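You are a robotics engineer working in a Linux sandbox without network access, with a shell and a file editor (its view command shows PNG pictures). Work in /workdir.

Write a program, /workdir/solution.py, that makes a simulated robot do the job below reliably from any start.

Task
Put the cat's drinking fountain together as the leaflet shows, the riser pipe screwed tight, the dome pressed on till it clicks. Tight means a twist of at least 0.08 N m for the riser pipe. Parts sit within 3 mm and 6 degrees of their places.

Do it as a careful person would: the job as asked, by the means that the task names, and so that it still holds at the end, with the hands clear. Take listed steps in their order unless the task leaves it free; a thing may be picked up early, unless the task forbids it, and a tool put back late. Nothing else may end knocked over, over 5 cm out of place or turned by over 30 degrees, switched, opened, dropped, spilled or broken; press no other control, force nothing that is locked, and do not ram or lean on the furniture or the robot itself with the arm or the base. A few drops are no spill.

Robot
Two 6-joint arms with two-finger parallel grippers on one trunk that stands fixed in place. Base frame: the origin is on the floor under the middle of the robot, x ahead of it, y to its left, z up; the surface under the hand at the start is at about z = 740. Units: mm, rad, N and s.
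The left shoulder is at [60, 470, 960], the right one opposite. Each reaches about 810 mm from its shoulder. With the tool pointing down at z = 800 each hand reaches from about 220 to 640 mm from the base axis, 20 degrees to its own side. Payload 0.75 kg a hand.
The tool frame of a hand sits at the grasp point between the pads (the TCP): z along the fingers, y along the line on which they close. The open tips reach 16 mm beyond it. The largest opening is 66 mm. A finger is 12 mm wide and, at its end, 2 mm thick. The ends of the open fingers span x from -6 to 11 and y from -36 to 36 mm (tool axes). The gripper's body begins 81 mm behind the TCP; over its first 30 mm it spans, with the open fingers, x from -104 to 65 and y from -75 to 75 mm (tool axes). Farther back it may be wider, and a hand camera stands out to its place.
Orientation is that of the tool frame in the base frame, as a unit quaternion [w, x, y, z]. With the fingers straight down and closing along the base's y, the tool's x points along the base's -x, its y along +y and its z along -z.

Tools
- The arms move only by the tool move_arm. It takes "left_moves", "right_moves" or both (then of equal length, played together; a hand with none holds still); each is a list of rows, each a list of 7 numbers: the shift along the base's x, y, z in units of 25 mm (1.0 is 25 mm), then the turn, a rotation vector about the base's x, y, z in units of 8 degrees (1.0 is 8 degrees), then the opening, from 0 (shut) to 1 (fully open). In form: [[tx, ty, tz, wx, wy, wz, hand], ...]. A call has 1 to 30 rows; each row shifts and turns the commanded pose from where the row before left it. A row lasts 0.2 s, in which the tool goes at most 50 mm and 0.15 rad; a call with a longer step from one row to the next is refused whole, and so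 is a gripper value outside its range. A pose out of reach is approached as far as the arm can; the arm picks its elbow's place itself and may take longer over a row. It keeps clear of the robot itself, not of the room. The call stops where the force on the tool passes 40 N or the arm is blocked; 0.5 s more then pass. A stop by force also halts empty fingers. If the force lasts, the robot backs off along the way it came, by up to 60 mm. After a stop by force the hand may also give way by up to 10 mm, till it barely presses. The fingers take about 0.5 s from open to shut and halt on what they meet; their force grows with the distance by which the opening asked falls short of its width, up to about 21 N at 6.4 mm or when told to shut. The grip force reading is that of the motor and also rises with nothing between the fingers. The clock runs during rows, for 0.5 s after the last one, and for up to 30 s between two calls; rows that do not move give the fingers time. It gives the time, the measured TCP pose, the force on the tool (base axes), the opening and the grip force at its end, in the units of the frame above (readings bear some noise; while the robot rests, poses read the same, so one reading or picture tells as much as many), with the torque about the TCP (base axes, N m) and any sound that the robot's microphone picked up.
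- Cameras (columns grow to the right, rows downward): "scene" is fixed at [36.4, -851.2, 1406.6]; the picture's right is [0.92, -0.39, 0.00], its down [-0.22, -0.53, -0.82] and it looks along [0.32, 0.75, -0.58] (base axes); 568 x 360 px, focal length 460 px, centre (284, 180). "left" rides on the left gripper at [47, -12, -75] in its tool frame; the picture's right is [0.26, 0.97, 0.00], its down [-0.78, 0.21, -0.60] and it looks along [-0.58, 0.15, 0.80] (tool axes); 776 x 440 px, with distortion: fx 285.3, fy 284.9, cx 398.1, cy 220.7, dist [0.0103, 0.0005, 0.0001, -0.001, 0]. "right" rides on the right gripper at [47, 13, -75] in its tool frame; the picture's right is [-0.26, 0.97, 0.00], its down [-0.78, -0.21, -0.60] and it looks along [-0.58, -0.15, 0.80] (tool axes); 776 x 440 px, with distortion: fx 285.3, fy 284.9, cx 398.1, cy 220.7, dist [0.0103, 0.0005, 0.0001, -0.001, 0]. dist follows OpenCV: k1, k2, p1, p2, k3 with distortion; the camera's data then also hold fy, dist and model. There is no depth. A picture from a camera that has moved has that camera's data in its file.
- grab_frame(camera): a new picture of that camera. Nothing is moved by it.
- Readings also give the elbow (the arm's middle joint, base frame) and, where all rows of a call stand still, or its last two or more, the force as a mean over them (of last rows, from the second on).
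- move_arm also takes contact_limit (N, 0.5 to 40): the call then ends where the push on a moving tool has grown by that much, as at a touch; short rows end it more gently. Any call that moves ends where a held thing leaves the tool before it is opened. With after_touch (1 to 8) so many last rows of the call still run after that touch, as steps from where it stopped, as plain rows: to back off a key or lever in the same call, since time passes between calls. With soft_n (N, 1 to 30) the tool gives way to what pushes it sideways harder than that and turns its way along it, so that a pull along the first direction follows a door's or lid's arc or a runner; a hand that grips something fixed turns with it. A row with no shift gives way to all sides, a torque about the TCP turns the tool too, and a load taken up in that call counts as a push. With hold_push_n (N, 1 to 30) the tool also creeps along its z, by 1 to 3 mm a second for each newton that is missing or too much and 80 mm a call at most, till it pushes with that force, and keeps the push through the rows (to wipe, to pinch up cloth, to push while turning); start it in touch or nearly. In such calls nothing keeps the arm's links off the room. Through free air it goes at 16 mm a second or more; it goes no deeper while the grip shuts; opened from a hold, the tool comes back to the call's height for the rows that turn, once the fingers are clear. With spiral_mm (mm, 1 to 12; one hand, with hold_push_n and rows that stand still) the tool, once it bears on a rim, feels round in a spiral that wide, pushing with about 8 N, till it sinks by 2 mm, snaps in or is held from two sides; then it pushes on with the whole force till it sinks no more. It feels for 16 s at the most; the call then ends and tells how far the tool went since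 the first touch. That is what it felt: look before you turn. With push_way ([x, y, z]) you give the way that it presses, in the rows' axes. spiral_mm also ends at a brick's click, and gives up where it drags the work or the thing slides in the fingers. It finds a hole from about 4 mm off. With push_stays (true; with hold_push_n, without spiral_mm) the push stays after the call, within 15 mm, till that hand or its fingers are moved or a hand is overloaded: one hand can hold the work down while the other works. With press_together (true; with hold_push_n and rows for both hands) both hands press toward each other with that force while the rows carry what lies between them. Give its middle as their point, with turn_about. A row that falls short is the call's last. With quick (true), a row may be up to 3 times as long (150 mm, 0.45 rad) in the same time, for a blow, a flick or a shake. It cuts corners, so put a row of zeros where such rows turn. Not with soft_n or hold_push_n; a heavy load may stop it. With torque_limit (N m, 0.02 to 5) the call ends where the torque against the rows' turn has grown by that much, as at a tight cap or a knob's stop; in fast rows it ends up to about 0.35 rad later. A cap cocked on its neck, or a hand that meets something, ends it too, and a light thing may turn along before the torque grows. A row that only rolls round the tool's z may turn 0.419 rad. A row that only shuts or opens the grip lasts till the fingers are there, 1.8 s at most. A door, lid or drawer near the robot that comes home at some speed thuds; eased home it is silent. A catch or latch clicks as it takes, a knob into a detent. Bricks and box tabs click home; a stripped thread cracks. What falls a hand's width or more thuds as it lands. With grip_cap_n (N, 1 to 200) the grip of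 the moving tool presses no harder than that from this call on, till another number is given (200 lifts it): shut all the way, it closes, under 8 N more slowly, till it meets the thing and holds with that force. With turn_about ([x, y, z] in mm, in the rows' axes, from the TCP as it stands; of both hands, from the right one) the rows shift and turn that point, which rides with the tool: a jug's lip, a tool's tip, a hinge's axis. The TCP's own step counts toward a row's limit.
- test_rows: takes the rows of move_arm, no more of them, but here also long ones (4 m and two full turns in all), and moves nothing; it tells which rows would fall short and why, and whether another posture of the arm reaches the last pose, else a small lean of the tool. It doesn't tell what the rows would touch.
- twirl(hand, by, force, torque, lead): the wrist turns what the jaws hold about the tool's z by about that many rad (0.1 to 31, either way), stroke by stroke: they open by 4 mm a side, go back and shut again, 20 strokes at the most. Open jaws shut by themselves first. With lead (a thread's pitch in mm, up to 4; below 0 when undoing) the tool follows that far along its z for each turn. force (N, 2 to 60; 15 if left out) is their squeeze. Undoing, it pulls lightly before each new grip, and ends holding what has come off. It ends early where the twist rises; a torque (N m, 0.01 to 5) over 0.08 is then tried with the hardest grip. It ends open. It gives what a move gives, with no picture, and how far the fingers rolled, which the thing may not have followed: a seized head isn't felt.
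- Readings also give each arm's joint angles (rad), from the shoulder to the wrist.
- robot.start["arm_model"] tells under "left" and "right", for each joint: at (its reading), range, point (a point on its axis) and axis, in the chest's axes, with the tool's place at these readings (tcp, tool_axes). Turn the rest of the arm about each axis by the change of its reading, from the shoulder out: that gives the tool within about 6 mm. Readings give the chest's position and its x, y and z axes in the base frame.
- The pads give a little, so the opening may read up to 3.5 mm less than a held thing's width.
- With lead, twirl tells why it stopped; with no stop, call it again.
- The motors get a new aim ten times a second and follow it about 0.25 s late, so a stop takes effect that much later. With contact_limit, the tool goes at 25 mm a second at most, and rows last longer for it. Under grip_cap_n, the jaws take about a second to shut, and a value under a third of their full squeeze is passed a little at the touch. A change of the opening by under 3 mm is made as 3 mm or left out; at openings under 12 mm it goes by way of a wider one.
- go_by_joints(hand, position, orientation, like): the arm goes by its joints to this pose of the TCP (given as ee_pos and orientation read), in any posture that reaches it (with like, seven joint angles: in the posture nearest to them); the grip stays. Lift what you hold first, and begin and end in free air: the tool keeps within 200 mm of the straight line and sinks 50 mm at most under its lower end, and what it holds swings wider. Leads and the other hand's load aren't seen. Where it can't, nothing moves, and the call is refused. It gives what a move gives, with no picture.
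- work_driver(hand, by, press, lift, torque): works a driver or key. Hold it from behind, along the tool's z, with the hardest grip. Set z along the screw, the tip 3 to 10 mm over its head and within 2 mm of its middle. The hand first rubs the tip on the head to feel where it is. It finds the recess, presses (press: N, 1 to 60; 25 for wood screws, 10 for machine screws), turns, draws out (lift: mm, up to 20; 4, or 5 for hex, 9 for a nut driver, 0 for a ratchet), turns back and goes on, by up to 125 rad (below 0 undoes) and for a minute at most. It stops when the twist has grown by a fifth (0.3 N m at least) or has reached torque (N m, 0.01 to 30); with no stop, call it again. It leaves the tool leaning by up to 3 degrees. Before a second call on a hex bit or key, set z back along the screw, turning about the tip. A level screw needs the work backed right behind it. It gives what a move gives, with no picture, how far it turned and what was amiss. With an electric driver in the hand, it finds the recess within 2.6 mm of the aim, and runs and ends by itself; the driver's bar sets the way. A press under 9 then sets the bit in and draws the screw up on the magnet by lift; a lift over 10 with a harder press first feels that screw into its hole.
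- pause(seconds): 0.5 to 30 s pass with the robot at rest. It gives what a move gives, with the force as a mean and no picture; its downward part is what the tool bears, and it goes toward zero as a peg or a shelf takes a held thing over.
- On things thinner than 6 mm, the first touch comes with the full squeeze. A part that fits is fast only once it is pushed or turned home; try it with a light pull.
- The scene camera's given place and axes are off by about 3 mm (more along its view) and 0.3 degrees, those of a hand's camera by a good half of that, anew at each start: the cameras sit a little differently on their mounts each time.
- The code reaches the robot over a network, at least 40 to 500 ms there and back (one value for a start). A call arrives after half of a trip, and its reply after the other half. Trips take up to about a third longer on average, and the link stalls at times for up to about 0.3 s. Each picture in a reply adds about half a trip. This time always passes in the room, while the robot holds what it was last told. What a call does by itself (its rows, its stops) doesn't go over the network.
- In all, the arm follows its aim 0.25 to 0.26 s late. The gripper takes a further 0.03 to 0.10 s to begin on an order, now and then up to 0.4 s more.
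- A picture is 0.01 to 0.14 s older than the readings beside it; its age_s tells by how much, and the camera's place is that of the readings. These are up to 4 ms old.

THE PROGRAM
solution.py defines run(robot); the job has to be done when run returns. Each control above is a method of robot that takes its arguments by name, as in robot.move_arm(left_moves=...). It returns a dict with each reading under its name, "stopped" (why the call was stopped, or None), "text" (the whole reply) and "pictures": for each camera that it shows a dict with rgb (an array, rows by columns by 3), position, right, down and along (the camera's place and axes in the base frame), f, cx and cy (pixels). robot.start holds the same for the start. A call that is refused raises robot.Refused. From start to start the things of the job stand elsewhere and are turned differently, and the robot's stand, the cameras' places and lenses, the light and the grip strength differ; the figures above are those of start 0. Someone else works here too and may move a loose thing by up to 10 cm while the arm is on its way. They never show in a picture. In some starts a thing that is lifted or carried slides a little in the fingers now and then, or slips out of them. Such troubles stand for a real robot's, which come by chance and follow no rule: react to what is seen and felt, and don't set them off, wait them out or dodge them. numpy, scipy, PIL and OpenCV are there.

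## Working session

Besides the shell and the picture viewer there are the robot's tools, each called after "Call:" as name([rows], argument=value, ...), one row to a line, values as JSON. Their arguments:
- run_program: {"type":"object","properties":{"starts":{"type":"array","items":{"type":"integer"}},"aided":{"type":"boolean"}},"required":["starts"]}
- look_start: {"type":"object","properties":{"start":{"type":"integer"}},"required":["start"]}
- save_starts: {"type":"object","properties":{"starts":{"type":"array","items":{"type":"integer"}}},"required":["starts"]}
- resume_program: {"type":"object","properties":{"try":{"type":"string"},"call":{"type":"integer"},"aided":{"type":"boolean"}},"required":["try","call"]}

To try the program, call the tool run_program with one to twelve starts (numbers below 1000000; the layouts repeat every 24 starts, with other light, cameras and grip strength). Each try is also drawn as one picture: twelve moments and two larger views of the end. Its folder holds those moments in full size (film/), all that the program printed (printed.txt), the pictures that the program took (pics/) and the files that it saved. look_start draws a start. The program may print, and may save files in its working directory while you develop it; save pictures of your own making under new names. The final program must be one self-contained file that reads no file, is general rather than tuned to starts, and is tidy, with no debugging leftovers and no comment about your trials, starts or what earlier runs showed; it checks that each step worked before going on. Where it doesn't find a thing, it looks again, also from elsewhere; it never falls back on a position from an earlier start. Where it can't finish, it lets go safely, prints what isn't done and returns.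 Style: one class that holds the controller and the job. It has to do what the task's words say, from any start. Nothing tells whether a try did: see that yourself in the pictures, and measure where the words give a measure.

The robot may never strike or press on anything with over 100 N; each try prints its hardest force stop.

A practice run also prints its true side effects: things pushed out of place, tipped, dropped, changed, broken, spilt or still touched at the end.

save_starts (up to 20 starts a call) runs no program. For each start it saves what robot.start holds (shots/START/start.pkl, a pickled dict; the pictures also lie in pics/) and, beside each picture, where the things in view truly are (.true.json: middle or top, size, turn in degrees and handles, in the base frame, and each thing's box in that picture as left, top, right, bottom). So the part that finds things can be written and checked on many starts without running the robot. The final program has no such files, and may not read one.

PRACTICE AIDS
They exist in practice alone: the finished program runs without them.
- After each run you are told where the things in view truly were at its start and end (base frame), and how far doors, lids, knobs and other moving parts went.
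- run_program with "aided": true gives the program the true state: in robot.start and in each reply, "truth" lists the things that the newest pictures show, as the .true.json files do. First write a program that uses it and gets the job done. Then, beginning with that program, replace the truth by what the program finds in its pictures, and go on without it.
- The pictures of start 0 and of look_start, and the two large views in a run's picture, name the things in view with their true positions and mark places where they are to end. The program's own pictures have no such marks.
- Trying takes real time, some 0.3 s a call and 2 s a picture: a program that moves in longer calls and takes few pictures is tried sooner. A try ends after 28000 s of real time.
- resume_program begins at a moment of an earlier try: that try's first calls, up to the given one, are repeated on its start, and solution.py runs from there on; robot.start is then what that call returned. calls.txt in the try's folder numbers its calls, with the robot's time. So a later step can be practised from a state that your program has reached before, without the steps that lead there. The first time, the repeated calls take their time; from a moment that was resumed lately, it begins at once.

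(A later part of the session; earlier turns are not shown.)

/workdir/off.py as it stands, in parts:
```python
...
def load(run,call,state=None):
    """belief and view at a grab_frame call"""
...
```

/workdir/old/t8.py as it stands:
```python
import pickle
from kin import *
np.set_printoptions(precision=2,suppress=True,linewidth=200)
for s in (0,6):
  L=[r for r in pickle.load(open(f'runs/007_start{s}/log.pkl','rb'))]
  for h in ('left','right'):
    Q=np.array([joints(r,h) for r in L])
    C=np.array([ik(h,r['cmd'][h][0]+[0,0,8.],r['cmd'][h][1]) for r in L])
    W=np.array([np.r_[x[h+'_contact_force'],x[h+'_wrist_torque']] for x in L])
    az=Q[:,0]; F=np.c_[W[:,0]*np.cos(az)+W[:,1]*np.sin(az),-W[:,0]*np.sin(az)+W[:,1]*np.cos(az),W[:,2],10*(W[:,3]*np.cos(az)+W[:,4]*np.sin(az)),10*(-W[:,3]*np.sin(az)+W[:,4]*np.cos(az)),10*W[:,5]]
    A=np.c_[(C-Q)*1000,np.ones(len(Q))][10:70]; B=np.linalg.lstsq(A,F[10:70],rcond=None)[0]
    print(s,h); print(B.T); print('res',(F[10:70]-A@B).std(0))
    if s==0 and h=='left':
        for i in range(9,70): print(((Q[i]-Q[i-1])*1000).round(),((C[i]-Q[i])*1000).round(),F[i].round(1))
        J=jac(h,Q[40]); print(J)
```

```bash
cd /workdir; awk '/=== put pipe/{f=1} /=== deck/{f=0} f' runs/033_start15/log.txt | cut -c1-190 | head -120
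```

```text
=== put pipe at call 130, t 238.9
   [131] right at [337.7  -2.4 893.5] miss [ 1.4 -1.5  1.6  0.1  0.1 -0.1] gap 14.6 F [1.5, 1.0, 2.6] t 243.5 
   [132] right saw basin:152/0.85 pipe:57/0.98 foam 2:35/0.89 pump:32/0.94 S 2 cam [-0.1 -0.   0.5  0.   0.  -0. ]
   [133] right at [337.   -2.3 878.9] miss [ 0.5 -1.1  1.7  0.2  0.  -0.2] gap 14.6 F [1.1, 1.3, 2.3] t 245.7 
   [134] right saw basin:151/0.87 pipe:58/1.00 foam 2:37/0.86 pump:21/0.90 S 2 cam [-0.1  0.   0.   0.   0.   0. ]
      pipe off seat [ 0.5 -1.3 16.1  0.2  0.1 -0.2]
   [135] right at [336.4  -1.8 865.7] miss [-0.2 -0.6  1.6 -0.   0.2 -0.2] gap 14.6 F [-0.4, -0.6, 4.9] t 248.4 
   [136] right saw basin:150/0.83 pipe:57/0.96 foam 2:40/0.93 pump:23/1.00 S 2 cam [ 0.  -0.   0.2  0.  -0.  -0. ]
      pipe off seat [-0.2 -0.3  2.9  0.3 -0.  -0.2]
   [137] right grip 26 gap 25.5 0.1
   [138] right at [336.1  -2.  865. ] miss [-0.4  0.3 -0.5  0.   0.  -0.1] gap 25.5 F [3.6, 6.4, -1.2] t 255.3 
   [139] right saw basin:150/0.62 saucer:14/1.00 pipe:87/0.93 foam 1:39/1.00 pump:22/0.73 S 19 cam [-0.9 -0.8 -0.3 -0.1  0.4 -0.1]
      [142] twist 0.0 0.037
   [143] right grip 0 gap 15.0 13.7
      [144] twist 1.15 0.06
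      [145] twist 2.3 0.13
      [150] twist 2.8 0.1
      [151] twist 3.45 0.08
      [152] twist 4.6 0.09
   [153] right grip 26 gap 25.8 0.0
   [155] right at [340.   -2.3 865.5] miss [ 1.3 -1.6  0.7 -0.1  0.2  0.1] gap 25.8 F [-5.5, -9.3, -0.7] t 290.1 
   [156] right saw basin:149/0.64 saucer:17/1.00 pipe:87/0.93 foam 1:28/0.96 pump:23/0.78 S 10 cam [-0.6 -0.3 -0.1 -0.   0.1 -0.1]
      [159] twist 0.0 0.057
   [160] right grip 0 gap 15.0 15.7
      [161] twist 1.15 0.08
      [162] twist 2.3 0.05
      [163] twist 3.45 0.1
      [164] twist 4.6 0.08
   [165] right grip 26 gap 25.8 0.1
   [167] right at [338.2  -0.1 863.6] miss [ 0.1  0.6 -0.6  0.2 -0.   0.1] gap 25.8 F [2.8, 6.0, 0.5] t 318.7 
   [168] right saw basin:148/0.78 pipe:78/0.91 foam 1:28/1.00 pump:21/0.81 S 9 cam [-0.9 -0.3  0.6 -0.   0.  -0. ]
      [171] twist 0.0 0.043
   [172] right grip 0 gap 15.0 16.0
      [173] twist 1.15 0.089
      [174] twist 2.3 0.061
      [175] twist 3.45 0.06
      [176] twist 4.6 0.08
   [177] right grip 26 gap 25.8 0.4
   [179] right at [337.4   0.4 858.9] miss [-0.9  0.6 -4.3 -0.3  0.6  0.3] gap 25.8 F [-2.5, -1.5, 0.5] t 347.2 
   [180] right saw basin:149/0.80 foam 1:29/1.00 S 4 cam [-0.6 -0.1  0.5 -0.  -0.  -0. ]
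   [180] NOT SEEN pipe
   [181] right grip 23 gap 22.8 0.1
   [182] right at [339.3   1.7 904.2] miss [ 1.4  0.7  0.2 -0.  -0.1 -0. ] gap 22.8 F [0.2, 0.0, -4.0] t 351.0 
   [183] right at [340.6   2.3 930.3] miss [ 1.2  0.6  1.   0.2 -0.3 -0. ] gap 66.0 F [0.4, 0.3, -3.9] t 352.4 
   [184] right saw basin:159/0.75 saucer:59/0.88 foam 1:20/1.00 S 2 cam [-0.2  0.1 -0.1  0.1 -0.  -0. ]
   [184] right saw pipe:61/0.95 S 6 cam [ 0. -0. -0. -0.  0.  0.]
      pipe off seat [ -4.7  -0.2   3.3   0.2 -12.4  -0.9]
   plan pipe right cost 21 lean 0.0 seat [ 0.   0.  32.4] 0.52 room 52.8 57.1
   plan pipe right cost 21 lean 0.0 seat [ 0.   0.  32.4] 0.52 room 52.8 57.1
   [185] right at [318.9  -0.8 911.2] miss [ 4.  -0.1  2.1  0.4 -0.6  0.1] gap 66.0 F [0.5, 1.3, 3.5] t 359.4 
   [186] right saw basin:166/0.96 filter 2:69/0.94 pipe:54/0.96 foam 1:18/0.94 foam 2:24/0.83 pump:24/0.71 S 8 cam [-0.1  0.5  0.  -0.1  0.1  0.1]
   [187] right at [315.6  -1.  877.9] miss [ 1.4 -0.4  0.3 -0.2 -0.3 -0. ] gap 32.0 F [-0.4, -1.1, 1.6] t 361.7 
   [188] right saw basin:157/0.94 pipe:75/0.97 foam 1:20/0.95 foam 2:28/0.86 pump:23/0.78 S 3 cam [ 0.   0.1  0.1 -0.  -0.  -0. ]
   [189] right at [313.6  -1.3 863.3] miss [-0.3 -0.8 -0.6 -0.4  0.1 -0.2] gap 32.0 F [-1.7, -2.0, 2.0] t 363.9 
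   [190] right grip 0 gap 14.6 32.8
   [191] right at [313.2  -2.7 885.4] miss [-0.5 -1.5 -2.7 -0.3  0.1  0.2] gap 14.6 F [-1.1, 0.3, -4.2] t 366.8 
   [192] right at [312.9  -4.5 912.4] miss [-0.4 -1.8 -3.  -0.2  0.   0.2] gap 14.6 F [0.6, -0.7, -4.3] t 368.6 
   [193] right saw basin:121/0.91 dish:66/0.74 pipe:55/1.00 foam 2:24/0.88 S 2 cam [ 0.1 -0.  -0.   0.1  0.   0.1]
      truth foam 1 [367.0, -2.0, 761.0] [746.0, 776.0] 0.0 0 err [5.8 0.9 0.9] 0.3
      truth foam 2 [298.0, -1.0, 761.0] [746.0, 776.0] 179.0 0 err [4.6 0.4 1.5] 0.9
      truth pipe [315.0, -5.0, 878.0] [829.0, 927.0] -126.0 14 err [17.1  1.   4.1] -25.4
=== put pipe at call 193, t 368.6
   [194] right at [334.9   0.2 892.2] miss [-1.3  1.7  1.1 -0.  -0.3  0.2] gap 14.6 F [0.7, 0.4, 1.7] t 371.8 
   [195] right saw basin:148/0.92 filter 2:33/1.00 pipe:55/1.00 foam 1:19/0.84 foam 2:35/0.97 S 3 cam [ 0.2  0.2  0.2 -0.   0.  -0. ]
   [196] right at [334.4  -0.8 876.5] miss [-1.5  0.9  0.1 -0.  -0.3  0.3] gap 14.6 F [0.3, 2.0, 2.0] t 374.0 
   [197] right saw basin:142/0.90 filter 2:34/0.97 pipe:55/1.00 foam 2:37/0.95 S 1 cam [ 0.1  0.   0.  -0.   0.  -0. ]
      pipe off seat [-1.3  1.1 14.3 -0.  -0.3  0.3]
   [198] right at [334.6  -2.3 876.5] miss [-1.4 -0.5  0.1 -0.3  0.2  0. ] gap 14.6 F [-5.8, -7.9, -0.9] t 375.8 
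   [199] right saw basin:142/0.94 filter 2:33/1.00 pipe:55/0.98 foam 2:36/1.00 S 3 cam [-0.1  0.1  0.2  0.   0.  -0. ]
      pipe off seat [-1.5 -1.2 14.  -0.4  0.2  0. ]
   [200] right at [335.9  -2.3 875.1] miss [-0.1 -0.4 -1.3 -0.1 -0.  -0. ] gap 14.6 F [5.6, 8.4, -1.1] t 377.6 
   [201] right saw basin:153/0.90 filter 2:32/1.00 pipe:55/1.00 foam 2:37/0.97 S 2 cam [ 0.1  0.   0.1 -0.  -0.  -0. ]
      pipe off seat [-0.1 -0.4 12.6 -0.1 -0.   0. ]
   [202] right at [336.4  -0.7 870.9] miss [ 0.5  1.3  7.4  0.3 -0.3  0. ] gap 14.6 F [-0.3, -0.9, 8.4] t 380.1 
   [203] right saw basin:139/0.91 pipe:55/1.00 foam 2:38/1.00 S 2 cam [-0.1  0.   0.   0.   0.   0. ]
      pipe off seat [ 0.9  1.3  8.8  0.  -0.3  0.1]
   [204] right at [336.6  -0.7 873.6] miss [-0.   0.1  1.4 -0.1  0.1 -0. ] gap 14.6 F [1.3, 0.6, -1.6] t 381.9 
   [205] right at [335.7  -1.4 870.9] miss [-0.4  0.6 -0.5  0.  -0.   0. ] gap 14.6 F [6.2, 12.0, -1.8] t 383.2 
   [206] right saw basin:152/0.88 pipe:55/0.98 foam 2:38/0.97 S 2 cam [ 0.1 -0.   0.1  0.  -0.  -0. ]
      pipe off seat [-0.4  0.8  8.5 -0.  -0.   0.2]
   [207] right at [336.2   0.1 870.6] miss [ 0.2  2.   7.1  0.4 -0.3  0.2] gap 14.6 F [0.9, 4.1, 9.9] t 385.4 
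   [208] right saw basin:134/0.91 pipe:56/0.98 foam 2:38/0.89 S 8 cam [-0.   0.   0.1  0.   0.   0. ]
      pipe off seat [ 0.4  1.6  8.1 -0.4 -0.1  0.2]
   [209] right at [336.7  -0.3 871.1] miss [ 0.4 -0.4 -0.4 -0.1 -0.  -0. ] gap 14.6 F [1.1, 1.9, -2.5] t 387.1 
   [210] right at [336.1  -1.8 871.3] miss [ 0.   0.4 -0.1 -0.2  0.1 -0. ] gap 14.6 F [6.6, 11.9, -1.3] t 388.5 
   [211] right saw basin:150/0.87 pipe:57/0.96 foam 2:38/1.00 S 4 cam [ 0.1  0.   0.1  0.  -0.   0. ]
      pipe off seat [-0.1 -0.2  8.8 -0.4  0.1  0.1]
   [212] right at [336.1  -1.2 869. ] miss [ 0.1  1.1  5.6  0.1 -0.1  0.2] gap 14.6 F [0.4, 2.5, 1.0] t 390.6 
   [213] right saw basin:142/0.90 pipe:58/0.97 foam 2:38/0.95 S 1 cam [ 0. -0.  0.  0.  0.  0.]
      pipe off seat [ 0.2  1.   6.7  0.  -0.   0.2]
   [214] right at [335.7  -1.3 868.9] miss [-0.5 -0.1 -1.1  0.   0.2 -0.1] gap 14.6 F [-0.8, -0.1, -4.3] t 392.3 
   [215] right at [335.4  -2.3 869.5] miss [-0.6 -0.2 -1.8 -0.2  0.2 -0. ] gap 14.6 F [1.8, 5.7, -4.3] t 393.7 
   [216] right saw basin:149/0.87 pipe:58/0.97 foam 2:38/0.97 S 1 cam [ 0.  -0.   0.1  0.  -0.  -0. ]
      pipe off seat [-1.  -0.2  7.1 -0.1  0.2  0.1]
   [217] right at [336.   -1.5 865.9] miss [-0.   0.6  2.6 -0.   0.  -0. ] gap 14.6 F [0.8, 1.8, 1.1] t 395.8 
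   [218] right saw basin:147/0.89 pipe:57/0.98 foam 2:39/1.00 S 1 cam [ 0.   0.  -0.1  0.   0.  -0. ]
      pipe off seat [-0.3  0.6  4.   0.1  0.   0.1]
   [219] right grip 26 gap 26.5 0.1
   [220] right at [335.2   0.6 868. ] miss [-1.4  1.4  1.3  0.4  0.4 -0.2] gap 26.5 F [-7.3, -10.3, -0.7] t 402.3 
   [221] right saw basin:149/0.77 pipe:69/0.93 foam 1:39/1.00 pump:22/0.73 S 13 cam [-0.4 -0.4  0.7 -0.  -0.   0. ]
   [222] right at [338.    2.5 865.2] miss [-0.7  2.5  1.8  0.4  0.3  0.2] gap 26.5 F [-5.7, -8.7, -0.3] t 404.0 
   [223] right saw basin:150/0.80 pipe:72/0.89 foam 1:28/0.96 pump:21/0.90 S 5 cam [-0.3  0.   0.1 -0.   0.   0. ]
      [226] twist 0.0 0.066
   [227] right grip 0 gap 15.0 16.0
      [228] twist 1.15 0.091
      [229] twist 2.3 0.1
      [230] twist 3.45 0.19
      [235] twist 3.95 0.17
   [236] right grip 26 gap 25.8 0.2
   [238] right at [339.2  -0.4 861.1] miss [ 0.6 -0.2 -1.4  0.3  0.  -0.1] gap 25.8 F [5.1, 8.4, -1.2] t 435.4 
   [239] right saw basin:149/0.77 pipe:78/0.95 foam 1:28/1.00 pump:19/0.79 S 4 cam [-0.4 -0.2  0.5 -0.1  0.  -0. ]
      [242] twist 0.0 0.03
   [243] right grip 0 gap 14.6 19.1
      [244] twist 1.15 0.191
      [249] twist 1.65 0.173
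   [250] right grip 23 gap 23.5 0.1
   [251] right at [341.2  -1.  902.7] miss [ 0.6 -0.7 -3.8 -0.2 -0.1  0.3] gap 23.5 F [-0.6, -1.9, -2.7] t 454.7 
   [252] right at [341.4  -2.  926.5] miss [ 0.2 -1.1 -1.2 -0.2 -0.1 -0. ] gap 66.0 F [-0.1, -0.9, -3.4] t 456.1 
   [253] right saw basin:148/0.94 filter 2:54/0.93 pipe:43/1.00 foam 1:17/0.94 foam 2:21/0.90 S 5 cam [ 0.   0.4 -0.2  0.   0.   0. ]
      pipe off seat [ 0.3  0.2 -1.  -0.1  0.6  0.2]
```

```bash
cd /workdir; for d in runs/033_start*; do echo -n "$d: "; awk '/=== put pipe/{f=1} /=== deck/{f=0} f' $d/log.txt | grep -E "twist|grip 0" | awk '{if($3=="grip") printf "| "; else printf "%s ", $4}'; echo; done
```

```text
runs/033_start10: 
runs/033_start12: 0.057 | 0.091 0.08 0.07 0.06 0.037 | 0.08 0.05 0.1 0.09 0.017 | 0.06 0.1 0.08 0.06 0.017 | 0.07 0.22 0.184 
runs/033_start13: 0.057 | 0.08 0.13 0.09 0.09 0.06 0.037 | 0.121 0.084 0.05 0.071 0.131 0.082 0.02 | 0.11 0.078 0.1 0.111 0.075 0.061 0.01 | 0.161 0.164 
runs/033_start15: 0.037 | 0.06 0.13 0.1 0.08 0.09 0.057 | 0.08 0.05 0.1 0.08 0.043 | 0.089 0.061 0.06 0.08 | 0.066 | 0.091 0.1 0.19 0.17 0.03 | 0.191 0.173 
runs/033_start16: 0.02 | 0.15 0.09 0.12 0.1 0.093 | 0.11 0.11 0.09 0.15 0.09 0.03 | 0.1 0.11 0.04 0.131 0.125 0.013 | 0.16 0.1 0.14 0.178 
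runs/033_start17: 0.043 | 0.089 0.1 0.11 0.11 0.053 | 0.1 0.09 0.05 0.13 0.106 0.033 | 0.11 0.1 0.119 0.099 0.121 0.096 0.093 | 0.189 0.18 
runs/033_start18: 0.033 | 0.12 0.072 0.109 0.073 0.089 0.05 0.093 | 0.13 0.051 0.09 0.059 0.01 | 0.07 0.099 0.11 0.099 0.063 | 0.101 0.19 0.178 
runs/033_start19: 0.053 | 0.06 0.139 0.113 0.061 0.04 0.053 | 0.09 0.089 0.099 0.09 0.06 | 0.08 0.09 0.08 0.09 0.02 | 0.09 0.23 0.202 
runs/033_start21: 0.05 | 0.101 0.071 0.1 0.07 0.06 | 0.07 0.071 0.061 0.051 0.023 | 0.12 0.091 0.08 0.121 0.091 0.091 0.023 | 0.071 0.191 0.177 
runs/033_start25: 0.007 | 0.1 0.096 0.023 | 0.09 0.078 0.05 0.11 0.084 0.1 0.068 0.033 | 0.06 0.109 0.08 0.08 0.1 0.086 0.057 | 0.1 0.06 0.11 0.18 
runs/033_start6: 0.08 | 0.07 0.08 0.11 0.13 0.01 | 0.1 0.1 0.091 0.12 0.128 0.023 | 0.08 0.111 0.098 0.12 0.107 0.08 0.043 | 0.14 0.172 
runs/033_start9: 0.013 | 0.099 0.097 0.057 | 0.141 0.083 0.07 0.11 0.103 0.08 0.027 | 0.09 0.06 0.061 0.119 0.076 0.06 | 0.089 0.04 0.071 0.21 0.224 
```

```bash
cd /workdir; cat t8.py; cat > t17.py <<'E'
import pickle,sys,re,numpy as np
np.set_printoptions(precision=1,suppress=True,linewidth=200)
for run in sys.argv[1:]:
    st,log=pickle.load(open(f'runs/{run}/log.pkl','rb'))
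    txt=open(f'runs/{run}/log.txt').read()
    calls=[int(m) for m in re.findall(r'\[(\d+)\] twist',txt)]
    if not calls: continue
    hand=re.search(r'plan pipe (\w+)',txt).group(1)
    print(run,hand)
    for n,name,k,e in log:
        if n in calls or (calls[0]<n<calls[-1] and name=='move_arm' and 'grip_cap_n' in k):
            print(n,np.array(e[hand+'_ee_pos']),np.array(e[hand+'_contact_force']),e[hand+'_finger_gap'],e['clock'])
E
python t17.py 033_start15 033_start12 | head -70
```

```text
from off import *
st,log=pickle.load(open(sorted(glob.glob(f'/workdir/runs/{sys.argv[1]}*/log.pkl'),key=len)[0],'rb'))
for n,name,k,r in log:
    if int(sys.argv[2])<=n<=int(sys.argv[3]) and name!='grab_frame':
        h='right' if 'right_moves' in k else 'left'
        print(n,name,{a:b for a,b in k.items() if 'moves' not in a},len(k.get(h+'_moves',[])),r['clock'],r['stopped'])
        if h+'_moves' in k: print(np.array(k[h+'_moves'])*[25,25,25,8,8,8,66])
        print(r['text'][:1500] if len(sys.argv)>4 else (r[h+'_joint angles'],r[h+'_contact_force'],r[h+'_wrist_torque']))
033_start15 right
142 [334.8 -11.8 866.7] [-3.  -5.   0.4] 25.5 260.2
143 [334.  -11.6 866.6] [-3.9 -5.7  0. ] 15.0 261.6
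144 [334.3 -10.  866.1] [1.3 2.4 0.8] 15.0 264.6
145 [334.9 -11.6 866.4] [1.6 2.9 1.7] 15.0 267.6
150 [334.3 -11.8 866.4] [-2.3 -2.5  1. ] 15.0 274.5
151 [334.2 -11.5 866. ] [2.1 3.5 1. ] 15.0 276.7
152 [333.7 -11.3 865.6] [-1.2 -2.4  1.5] 15.0 279.7
153 [333.6 -11.5 865.6] [-1.9 -1.4  0.5] 25.8 280.5
159 [336.7 -11.8 862.7] [1.6 1.  0.1] 25.8 294.9
160 [335.9 -11.7 862.8] [ 0.7 -0.3  0. ] 15.0 296.1
161 [336.3 -10.1 863.6] [-0.8 -1.7 -0.3] 15.0 299.1
162 [335.9 -10.1 865.3] [-5.1 -9.  -1.7] 15.0 302.0
163 [335.2 -10.9 863. ] [-2.3 -2.  -0.8] 15.0 305.0
164 [335.4  -9.5 866.2] [-4.9 -7.6 -1. ] 15.0 308.0
165 [335.9  -8.2 866.1] [-0.4 -0.3 -0.9] 25.8 309.0
171 [335.  -10.8 861. ] [5.  7.6 0.7] 25.8 323.5
172 [334.8 -11.4 861. ] [1.4 1.2 0.1] 15.0 324.7
173 [335.7  -9.2 863.5] [-3.7 -3.4 -2.3] 15.0 327.8
174 [335.6 -10.1 863.8] [3.5 4.4 0.2] 15.0 330.8
175 [335.   -9.6 866.3] [ 0.  -0.1  0.3] 15.0 333.7
176 [337.   -8.6 869.5] [4.2 6.7 6.4] 15.0 336.7
177 [337.   -8.7 869. ] [1.5 2.7 1.1] 25.8 337.7
181 [335.3  -8.3 858.5] [0.6 2.  0.4] 22.8 349.0
190 [313.9 -11.9 862.2] [-1.   0.3  3.4] 14.6 364.8
219 [334.3 -11.5 863.3] [1.6 3.8 1.4] 26.5 397.1
226 [338.1  -7.9 862.8] [4.9 8.6 0.4] 26.5 408.8
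227 [337.   -8.5 862.2] [-1.  -0.8  0.2] 15.0 410.1
228 [338.4  -9.7 861.9] [4.3 6.7 0.3] 15.0 413.1
229 [336.9  -9.1 862.3] [ 0.   0.3 -1.4] 15.0 416.1
230 [335.5 -10.  862.7] [-3.8 -6.3  0. ] 15.0 419.0
235 [336.4 -10.1 863. ] [0.5 1.3 0.8] 15.0 425.9
236 [336.1 -10.4 864.3] [-3.3 -6.3 -1.2] 25.8 426.9
242 [337.   -9.6 859.2] [ 4.3  7.  -0.5] 25.8 440.2
243 [336.2  -9.6 859.4] [ 2.6  2.5 -0.5] 14.6 441.8
244 [336.6 -10.4 860.4] [ 0.  -2.4 -0.9] 14.6 444.7
249 [336.7 -10.7 860.9] [-1.4 -2.7 -1.1] 14.3 451.8
033_start12 right
130 [324.2 -25.6 863.2] [-1.  -1.2  0.5] 25.6 241.6
131 [324.1 -25.2 862.8] [-0.5  0.9  1.1] 14.8 242.8
132 [323.8 -25.1 862.4] [-1.6 -0.1  0.4] 14.8 245.7
133 [324.6 -24.5 861.8] [3.3 4.  3.8] 14.8 248.7
134 [324.5 -25.3 861.7] [4.1 6.8 2.4] 14.8 251.7
135 [324.3 -25.4 861.5] [-3.5 -6.4 -0.7] 14.8 254.7
136 [324.1 -25.2 861.7] [-0.5 -1.   0.9] 25.6 255.6
142 [324.4 -25.9 861.7] [ 0.8  1.3 -0.5] 25.6 270.2
143 [324.  -25.9 861.8] [-0.9 -1.4 -0.1] 14.8 271.6
144 [323.6 -25.1 862.1] [-1.9 -2.2 -0.2] 14.8 274.5
145 [324.4 -24.8 861.9] [0.1 1.4 0.6] 14.8 277.6
146 [323.8 -25.2 861.7] [ 1.2  0.4 -0.3] 14.8 280.6
147 [323.9 -25.2 861.9] [-1.2 -2.4  0.5] 14.8 283.6
148 [323.9 -25.7 862. ] [-4.3 -7.5  0.9] 25.6 284.6
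154 [325.8 -24.5 863.9] [0.5 1.2 0.6] 25.6 299.1
155 [325.6 -24.5 863.8] [0.2 1.6 1.4] 14.8 300.3
156 [325.3 -25.9 863.2] [1.4 2.  4.4] 14.8 303.3
157 [325.4 -24.6 863.2] [2.  2.1 5.5] 14.8 306.2
158 [325.  -25.3 862.8] [ 0.  -1.2  2. ] 14.8 309.2
159 [324.6 -25.2 862.6] [-2.9 -5.1  1.8] 14.8 312.2
160 [324.7 -25.2 862.4] [-1.6 -3.5  1.1] 25.6 313.2
166 [324.9 -25.1 860.7] [-1.2 -2.4 -1.2] 25.6 327.8
167 [324.6 -24.7 862.4] [-0.4 -1.1  0.3] 14.8 329.0
168 [324.4 -25.4 861.6] [2.6 4.4 1.5] 14.8 331.9
169 [324.4 -24.6 861.5] [-2.6 -4.   0.8] 14.8 334.9
174 [324.8 -24.7 861.4] [-2.4 -3.7 -0.4] 14.8 341.8
```

```bash
cd /workdir; for d in runs/033_start*; do for k in 1 2; do echo "$(basename $d) f$k: $(awk -v a="=== put filter $k" '$0~a{f=1;next} /^=== /{f=0} f' $d/log.txt | grep -E "off seat" | sed -E 's/.*off seat//; s/ +/ /g' | tr '\n' ' ')"; done; done
```

```text
033_start10 f1: 
033_start10 f2: 
033_start12 f1:  [ 0.3 0.2 0.1 -0.2 -0.4 0.1]  [ 0.3 0.4 -0.1 -0.1 -0.5 0.2] 
033_start12 f2:  [-1.2 -0.7 1.1 -0.6 -0.9 -0.3]  [-0.1 -0.5 0.9 -0.7 -0.8 -0.2] 
033_start13 f1:  [-1. 0.3 0.6 -0.2 0.3 -0.2]  [-0.6 0. 0.2 -0.4 0.6 -0.3] 
033_start13 f2:  [-1.3 -2.8 1.2 -0.2 -0.5 -0.1]  [-0.9 -1.8 1. -0.4 -0.2 -0. ] 
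033_start15 f1:  [11.1 3.5 5. -0.4 -1.1 0.8]  [ 5.1 -3.2 4.9 -0.6 -1.1 0.1]  [ 0.7 -1.1 1.9 -0.5 -0.4 -0.2]  [ 0.6 -1.2 1.5 -1.6 -0.7 -0.2]  [ 0.5 -1.3 0.7 -1.3 -0.3 -0.4] 
033_start15 f2:  [-0.5 0.2 0.7 -0.3 0.1 -0.1]  [-0.3 0.1 0.5 -0.6 -0.3 -0.1] 
033_start16 f1:  [-1. 0.6 -0.2 -0.1 0.4 -0. ]  [-0.6 0.2 -0.5 -0.1 -0.4 0.1] 
033_start16 f2:  [ 2.7 -1.3 2.5 -0.5 -2.8 0.1]  [ 1.8 -5.1 5.9 -1.2 0.1 0.1]  [ 0.8 -0.9 2.7 -0.6 -2. 0. ]  [ 0.6 -1. 1.3 -0.4 -0. 0. ]  [ 0.6 -0.7 1.3 -0.4 0.2 0.1] 
033_start17 f1:  [-0.6 0.4 1.3 0.9 -0.1 -0.2]  [ 0.1 -0.4 0.7 0.7 -0.6 -0.2] 
033_start17 f2:  [ 1.1 -0.2 1.7 -1.3 0.3 0.4]  [ 3.8 -4.6 4.4 -0.8 -1. 0. ]  [ 2.4 -1.3 1.1 -1. 0.2 -0.2]  [ 0.8 -0.3 0.8 -1.5 0.1 0.2] 
033_start18 f1:  [-0.8 0.2 0.7 0.1 0.2 0.1]  [-0.9 0. -0. 0.1 0.6 0.1] 
033_start18 f2:  [-0.8 -0.8 1.1 -0.8 -0.1 -0.1]  [-0.6 -0.6 1. -0.8 -0.1 -0.2] 
033_start19 f1:  [-0.3 0. 0.1 0.2 -0.3 0.1]  [-0.3 0.1 0. 0. -0.1 0.1] 
033_start19 f2:  [-0. -0.9 1.9 0.1 -0.5 0.4]  [ 0.9 -1.6 1.6 -0.1 -0.2 -0.1]  [ 0.6 -0.8 1.9 -0.3 -0.2 -0.1] 
033_start21 f1:  [-0.7 0.1 0.6 -0.2 -0.3 -0.1]  [-0.6 0.3 0.8 -0.5 -0.2 -0.1] 
033_start21 f2:  [ 0.5 -0.2 0.7 0.1 0. -0.1]  [ 0.5 -0.9 -0.1 -0.2 0.1 -0.3] 
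033_start25 f1:  [ 0. -0.8 0.2 -0.1 -0.2 0.5]  [-0.2 -0.8 0.3 0.2 -0.3 0.7] 
033_start25 f2:  [ 0.8 -0. 1. -0.4 -0.1 0.2]  [ 0.5 -0.4 0.8 -0.1 -0.5 0.1] 
033_start6 f1:  [-0.1 -0. 1.1 -1.2 0.4 0.4]  [-0. -0. 1.2 -1.2 -0.3 0.3] 
033_start6 f2:  [ 1. 1.5 0.7 -0.4 -0.2 0.2]  [ 1.2 -0.2 0.3 -0.5 -0. 0. ] 
033_start9 f1:  [-0.9 0.5 0.4 0. 0.9 -0.2]  [-0.9 0.5 0.1 -0.1 0.9 -0.1] 
033_start9 f2:  [-0.5 -0.1 0.7 -0.1 -0.7 -0.4]  [-0.1 0. 0.7 -0.3 -0.6 -0.3] 
```

```bash
cd /workdir; awk '/=== put filter 1/{f=1} /=== filter 2/{f=0} f' runs/033_start15/log.txt | cut -c1-175 | sed -E 's/ cam \[.*//' | head -60
```

```text
=== put filter 1 at call 304, t 540.3
   [305] left at [393.6  18.2 835.3] miss [ 0.6 -1.1  1.5 -0.1 -0.1 -0.1] gap 44.5 F [0.9, -0.3, 2.1] t 546.9 
   [306] left saw basin:43/0.84 deck:128/0.78 saucer:66/0.83 filter 1:287/0.75 S 4
    tuck filter 1 4.2 0
   [307] left at [396.8  19.9 825.3] miss [ 3.1  1.5  1.9  0.  -0.  -0.1] gap 44.5 F [-7.5, 9.7, -0.4] t 549.1 
   [308] left saw basin:49/0.69 deck:167/0.75 saucer:65/0.82 filter 1:288/0.72 S 3
   [309] left at [398.3  18.6 817.3] miss [ 4.6  0.2  3.7 -0.1 -0.1 -0.1] gap 44.5 F [2.6, -1.1, 4.7] t 551.6 
   [310] left at [403.   22.4 816. ] miss [ 6.5  1.1  2.3 -0.3 -0.4  0.5] gap 44.5 F [7.4, -10.5, 0.9] t 553.3 
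   [311] left at [404.3  23.6 813.9] miss [10.7  3.7  4.8 -0.6 -0.5  0.7] gap 44.5 F [5.1, -4.8, 0.7] t 555.5 
   [312] left at [403.8  22.9 813.6] miss [10.2  3.1  7.4 -0.6 -0.6  0.6] gap 44.5 F [-1.4, 4.9, 8.5] t 557.7 
   [313] left saw basin:70/0.71 S 0
   [313] left saw filter 1:288/0.69 S 2
      filter 1 off seat [11.1  3.5  5.  -0.4 -1.1  0.8]
   [314] left at [404.7  22.5 819.3] miss [ 0.6 -0.8 -0.3  0.2  0.3 -0.1] gap 44.5 F [-2.0, 0.8, -3.3] t 560.1 
    tuck filter 1 4.2 1
   [315] left at [396.2  20.9 824.8] miss [ 2.3  0.  -0.5 -0.   0.1 -0.2] gap 44.5 F [-9.7, 10.6, -0.1] t 561.9 
   [316] left saw basin:71/0.82 deck:160/0.74 saucer:69/0.84 filter 1:288/0.83 S 2
   [317] left at [396.6  19.9 817.4] miss [ 2.7 -1.   1.8 -0.2 -0.1 -0.1] gap 44.5 F [7.9, -9.8, -0.7] t 564.3 
   [318] left at [400.1  15.3 821.1] miss [ 3.3 -2.8  5.5 -0.6 -0.6 -0.2] gap 44.5 F [-8.6, 10.6, 0.0] t 565.8 
   [319] left at [399.1  15.8 813.7] miss [ 5.3 -3.9  5.1 -1.  -0.6  0.1] gap 44.5 F [7.5, -9.9, -1.6] t 567.8 
   [320] left at [398.5  16.7 813.3] miss [ 4.8 -3.   7.6 -0.7 -0.7  0.1] gap 44.5 F [2.2, -1.8, 7.5] t 569.8 
   [321] left saw basin:60/0.78 filter 1:288/0.78 S 1
      filter 1 off seat [ 5.1 -3.2  4.9 -0.6 -1.1  0.1]
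   [322] left at [398.1  17.1 816.8] miss [-0.4  0.3 -2.5  0.3  0.3 -0.1] gap 44.5 F [-0.3, 0.8, -4.5] t 571.9 
    tuck filter 1 4.2 2
   [323] left at [396.5  18.4 825. ] miss [ 2.7 -0.   2.2  0.  -0.3 -0. ] gap 44.5 F [-5.2, 6.3, 0.2] t 573.7 
   [324] left saw basin:42/0.64 deck:166/0.73 saucer:65/0.82 filter 1:288/0.71 S 2
   [325] left at [395.8  18.8 812.9] miss [ 2.1  0.3 -0.1 -0.1 -0.2 -0.1] gap 44.5 F [4.5, -5.1, 4.9] t 576.3 
   [326] left at [397.6  21.1 813.2] miss [ 1.1 -0.2  0.2  0.1 -0.1 -0.1] gap 44.5 F [3.7, -5.3, -2.0] t 577.8 
   [327] left at [395.5  20.1 810.5] miss [ 1.8  0.2  2.1 -0.2  0.2 -0.3] gap 44.5 F [7.3, -7.6, 0.7] t 580.0 
   [328] left at [395.3  19.6 810.1] miss [ 1.6 -0.3  4.5 -0.1 -0.1 -0.3] gap 44.5 F [-0.3, 1.5, 8.3] t 581.6 
   [329] left saw basin:59/0.66 deck:116/0.80 filter 1:287/0.74 S 10
      filter 1 off seat [ 0.7 -1.1  1.9 -0.5 -0.4 -0.2]
   [330] left at [394.9  19.2 812.4] miss [-0.  -0.1 -3.8  0.2  0.2 -0. ] gap 44.5 F [0.9, -2.3, -5.1] t 583.7 
    tuck filter 1 4.2 3
   [331] left at [395.8  21.5 826.7] miss [ 1.3 -0.1  1.6 -0.2 -0.   0.1] gap 44.5 F [-10.0, 9.5, 1.3] t 585.5 
   [332] left saw basin:72/0.62 deck:165/0.76 saucer:69/0.83 filter 1:288/0.83 S 11
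   [333] left at [396.   21.  816.2] miss [ 2.  -0.1  0.8  0.  -0.1  0.2] gap 44.5 F [1.6, -2.3, 1.8] t 587.9 
   [334] left at [398.4  16.8 819.3] miss [ 1.6 -1.4  3.9 -0.4 -0.2  0.1] gap 44.5 F [-11.2, 13.7, 1.1] t 589.5 
   [335] left at [395.   18.2 811.9] miss [ 1.2 -1.6  3.5 -0.1 -0.1  0.1] gap 44.5 F [5.0, -6.5, 1.8] t 591.5 
   [336] left at [394.9  18.4 810.3] miss [ 1.1 -1.4  4.7 -0.3 -0.2 -0.2] gap 44.5 F [2.1, -2.7, 9.1] t 593.2 
   [337] left saw basin:59/0.81 deck:116/0.79 S 8
   [337] left saw filter 1:256/0.68 S 8
      filter 1 off seat [ 0.6 -1.2  1.5 -1.6 -0.7 -0.2]
   [338] left at [394.7  18.3 810.3] miss [ 0.5 -0.9  3.8 -0.2 -0.1 -0.4] gap 44.2 F [-7.4, 10.8, 2.5] t 595.6 
   [339] left grip 52 gap 52.4 0.0
   [340] left at [394.3  19.8 852.1] miss [-0.   1.  -3.3  0.1 -0.  -0.2] gap 52.4 F [0.0, 0.9, -4.1] t 599.4 
   [341] left at [394.1  19.7 875.2] miss [-0.3 -0.1 -1.8  0.3  0.4  0. ] gap 66.0 F [-0.5, -0.7, -3.4] t 600.8 
   [342] left saw basin:105/0.65 deck:223/0.92 saucer:68/0.81 filter 1:225/0.84 spacer:37/0.86 S 14
      filter 1 off seat [ 0.5 -1.3  0.7 -1.3 -0.3 -0.4]
      truth deck [331.0, -2.0, 790.0] [782.0, 799.0] 180.0 0 err [6.6 2.3 1.1] 0.7
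      truth filter 1 [387.0, -3.0, 794.0] [786.0, 803.0] 180.0 1 err [6.1 2.6 2. ] 0.3
      truth filter 2 [452.0, 323.0, 751.0] [744.0, 759.0] -87.0 0 err [3.6 2.7 0.3] 0.5
```

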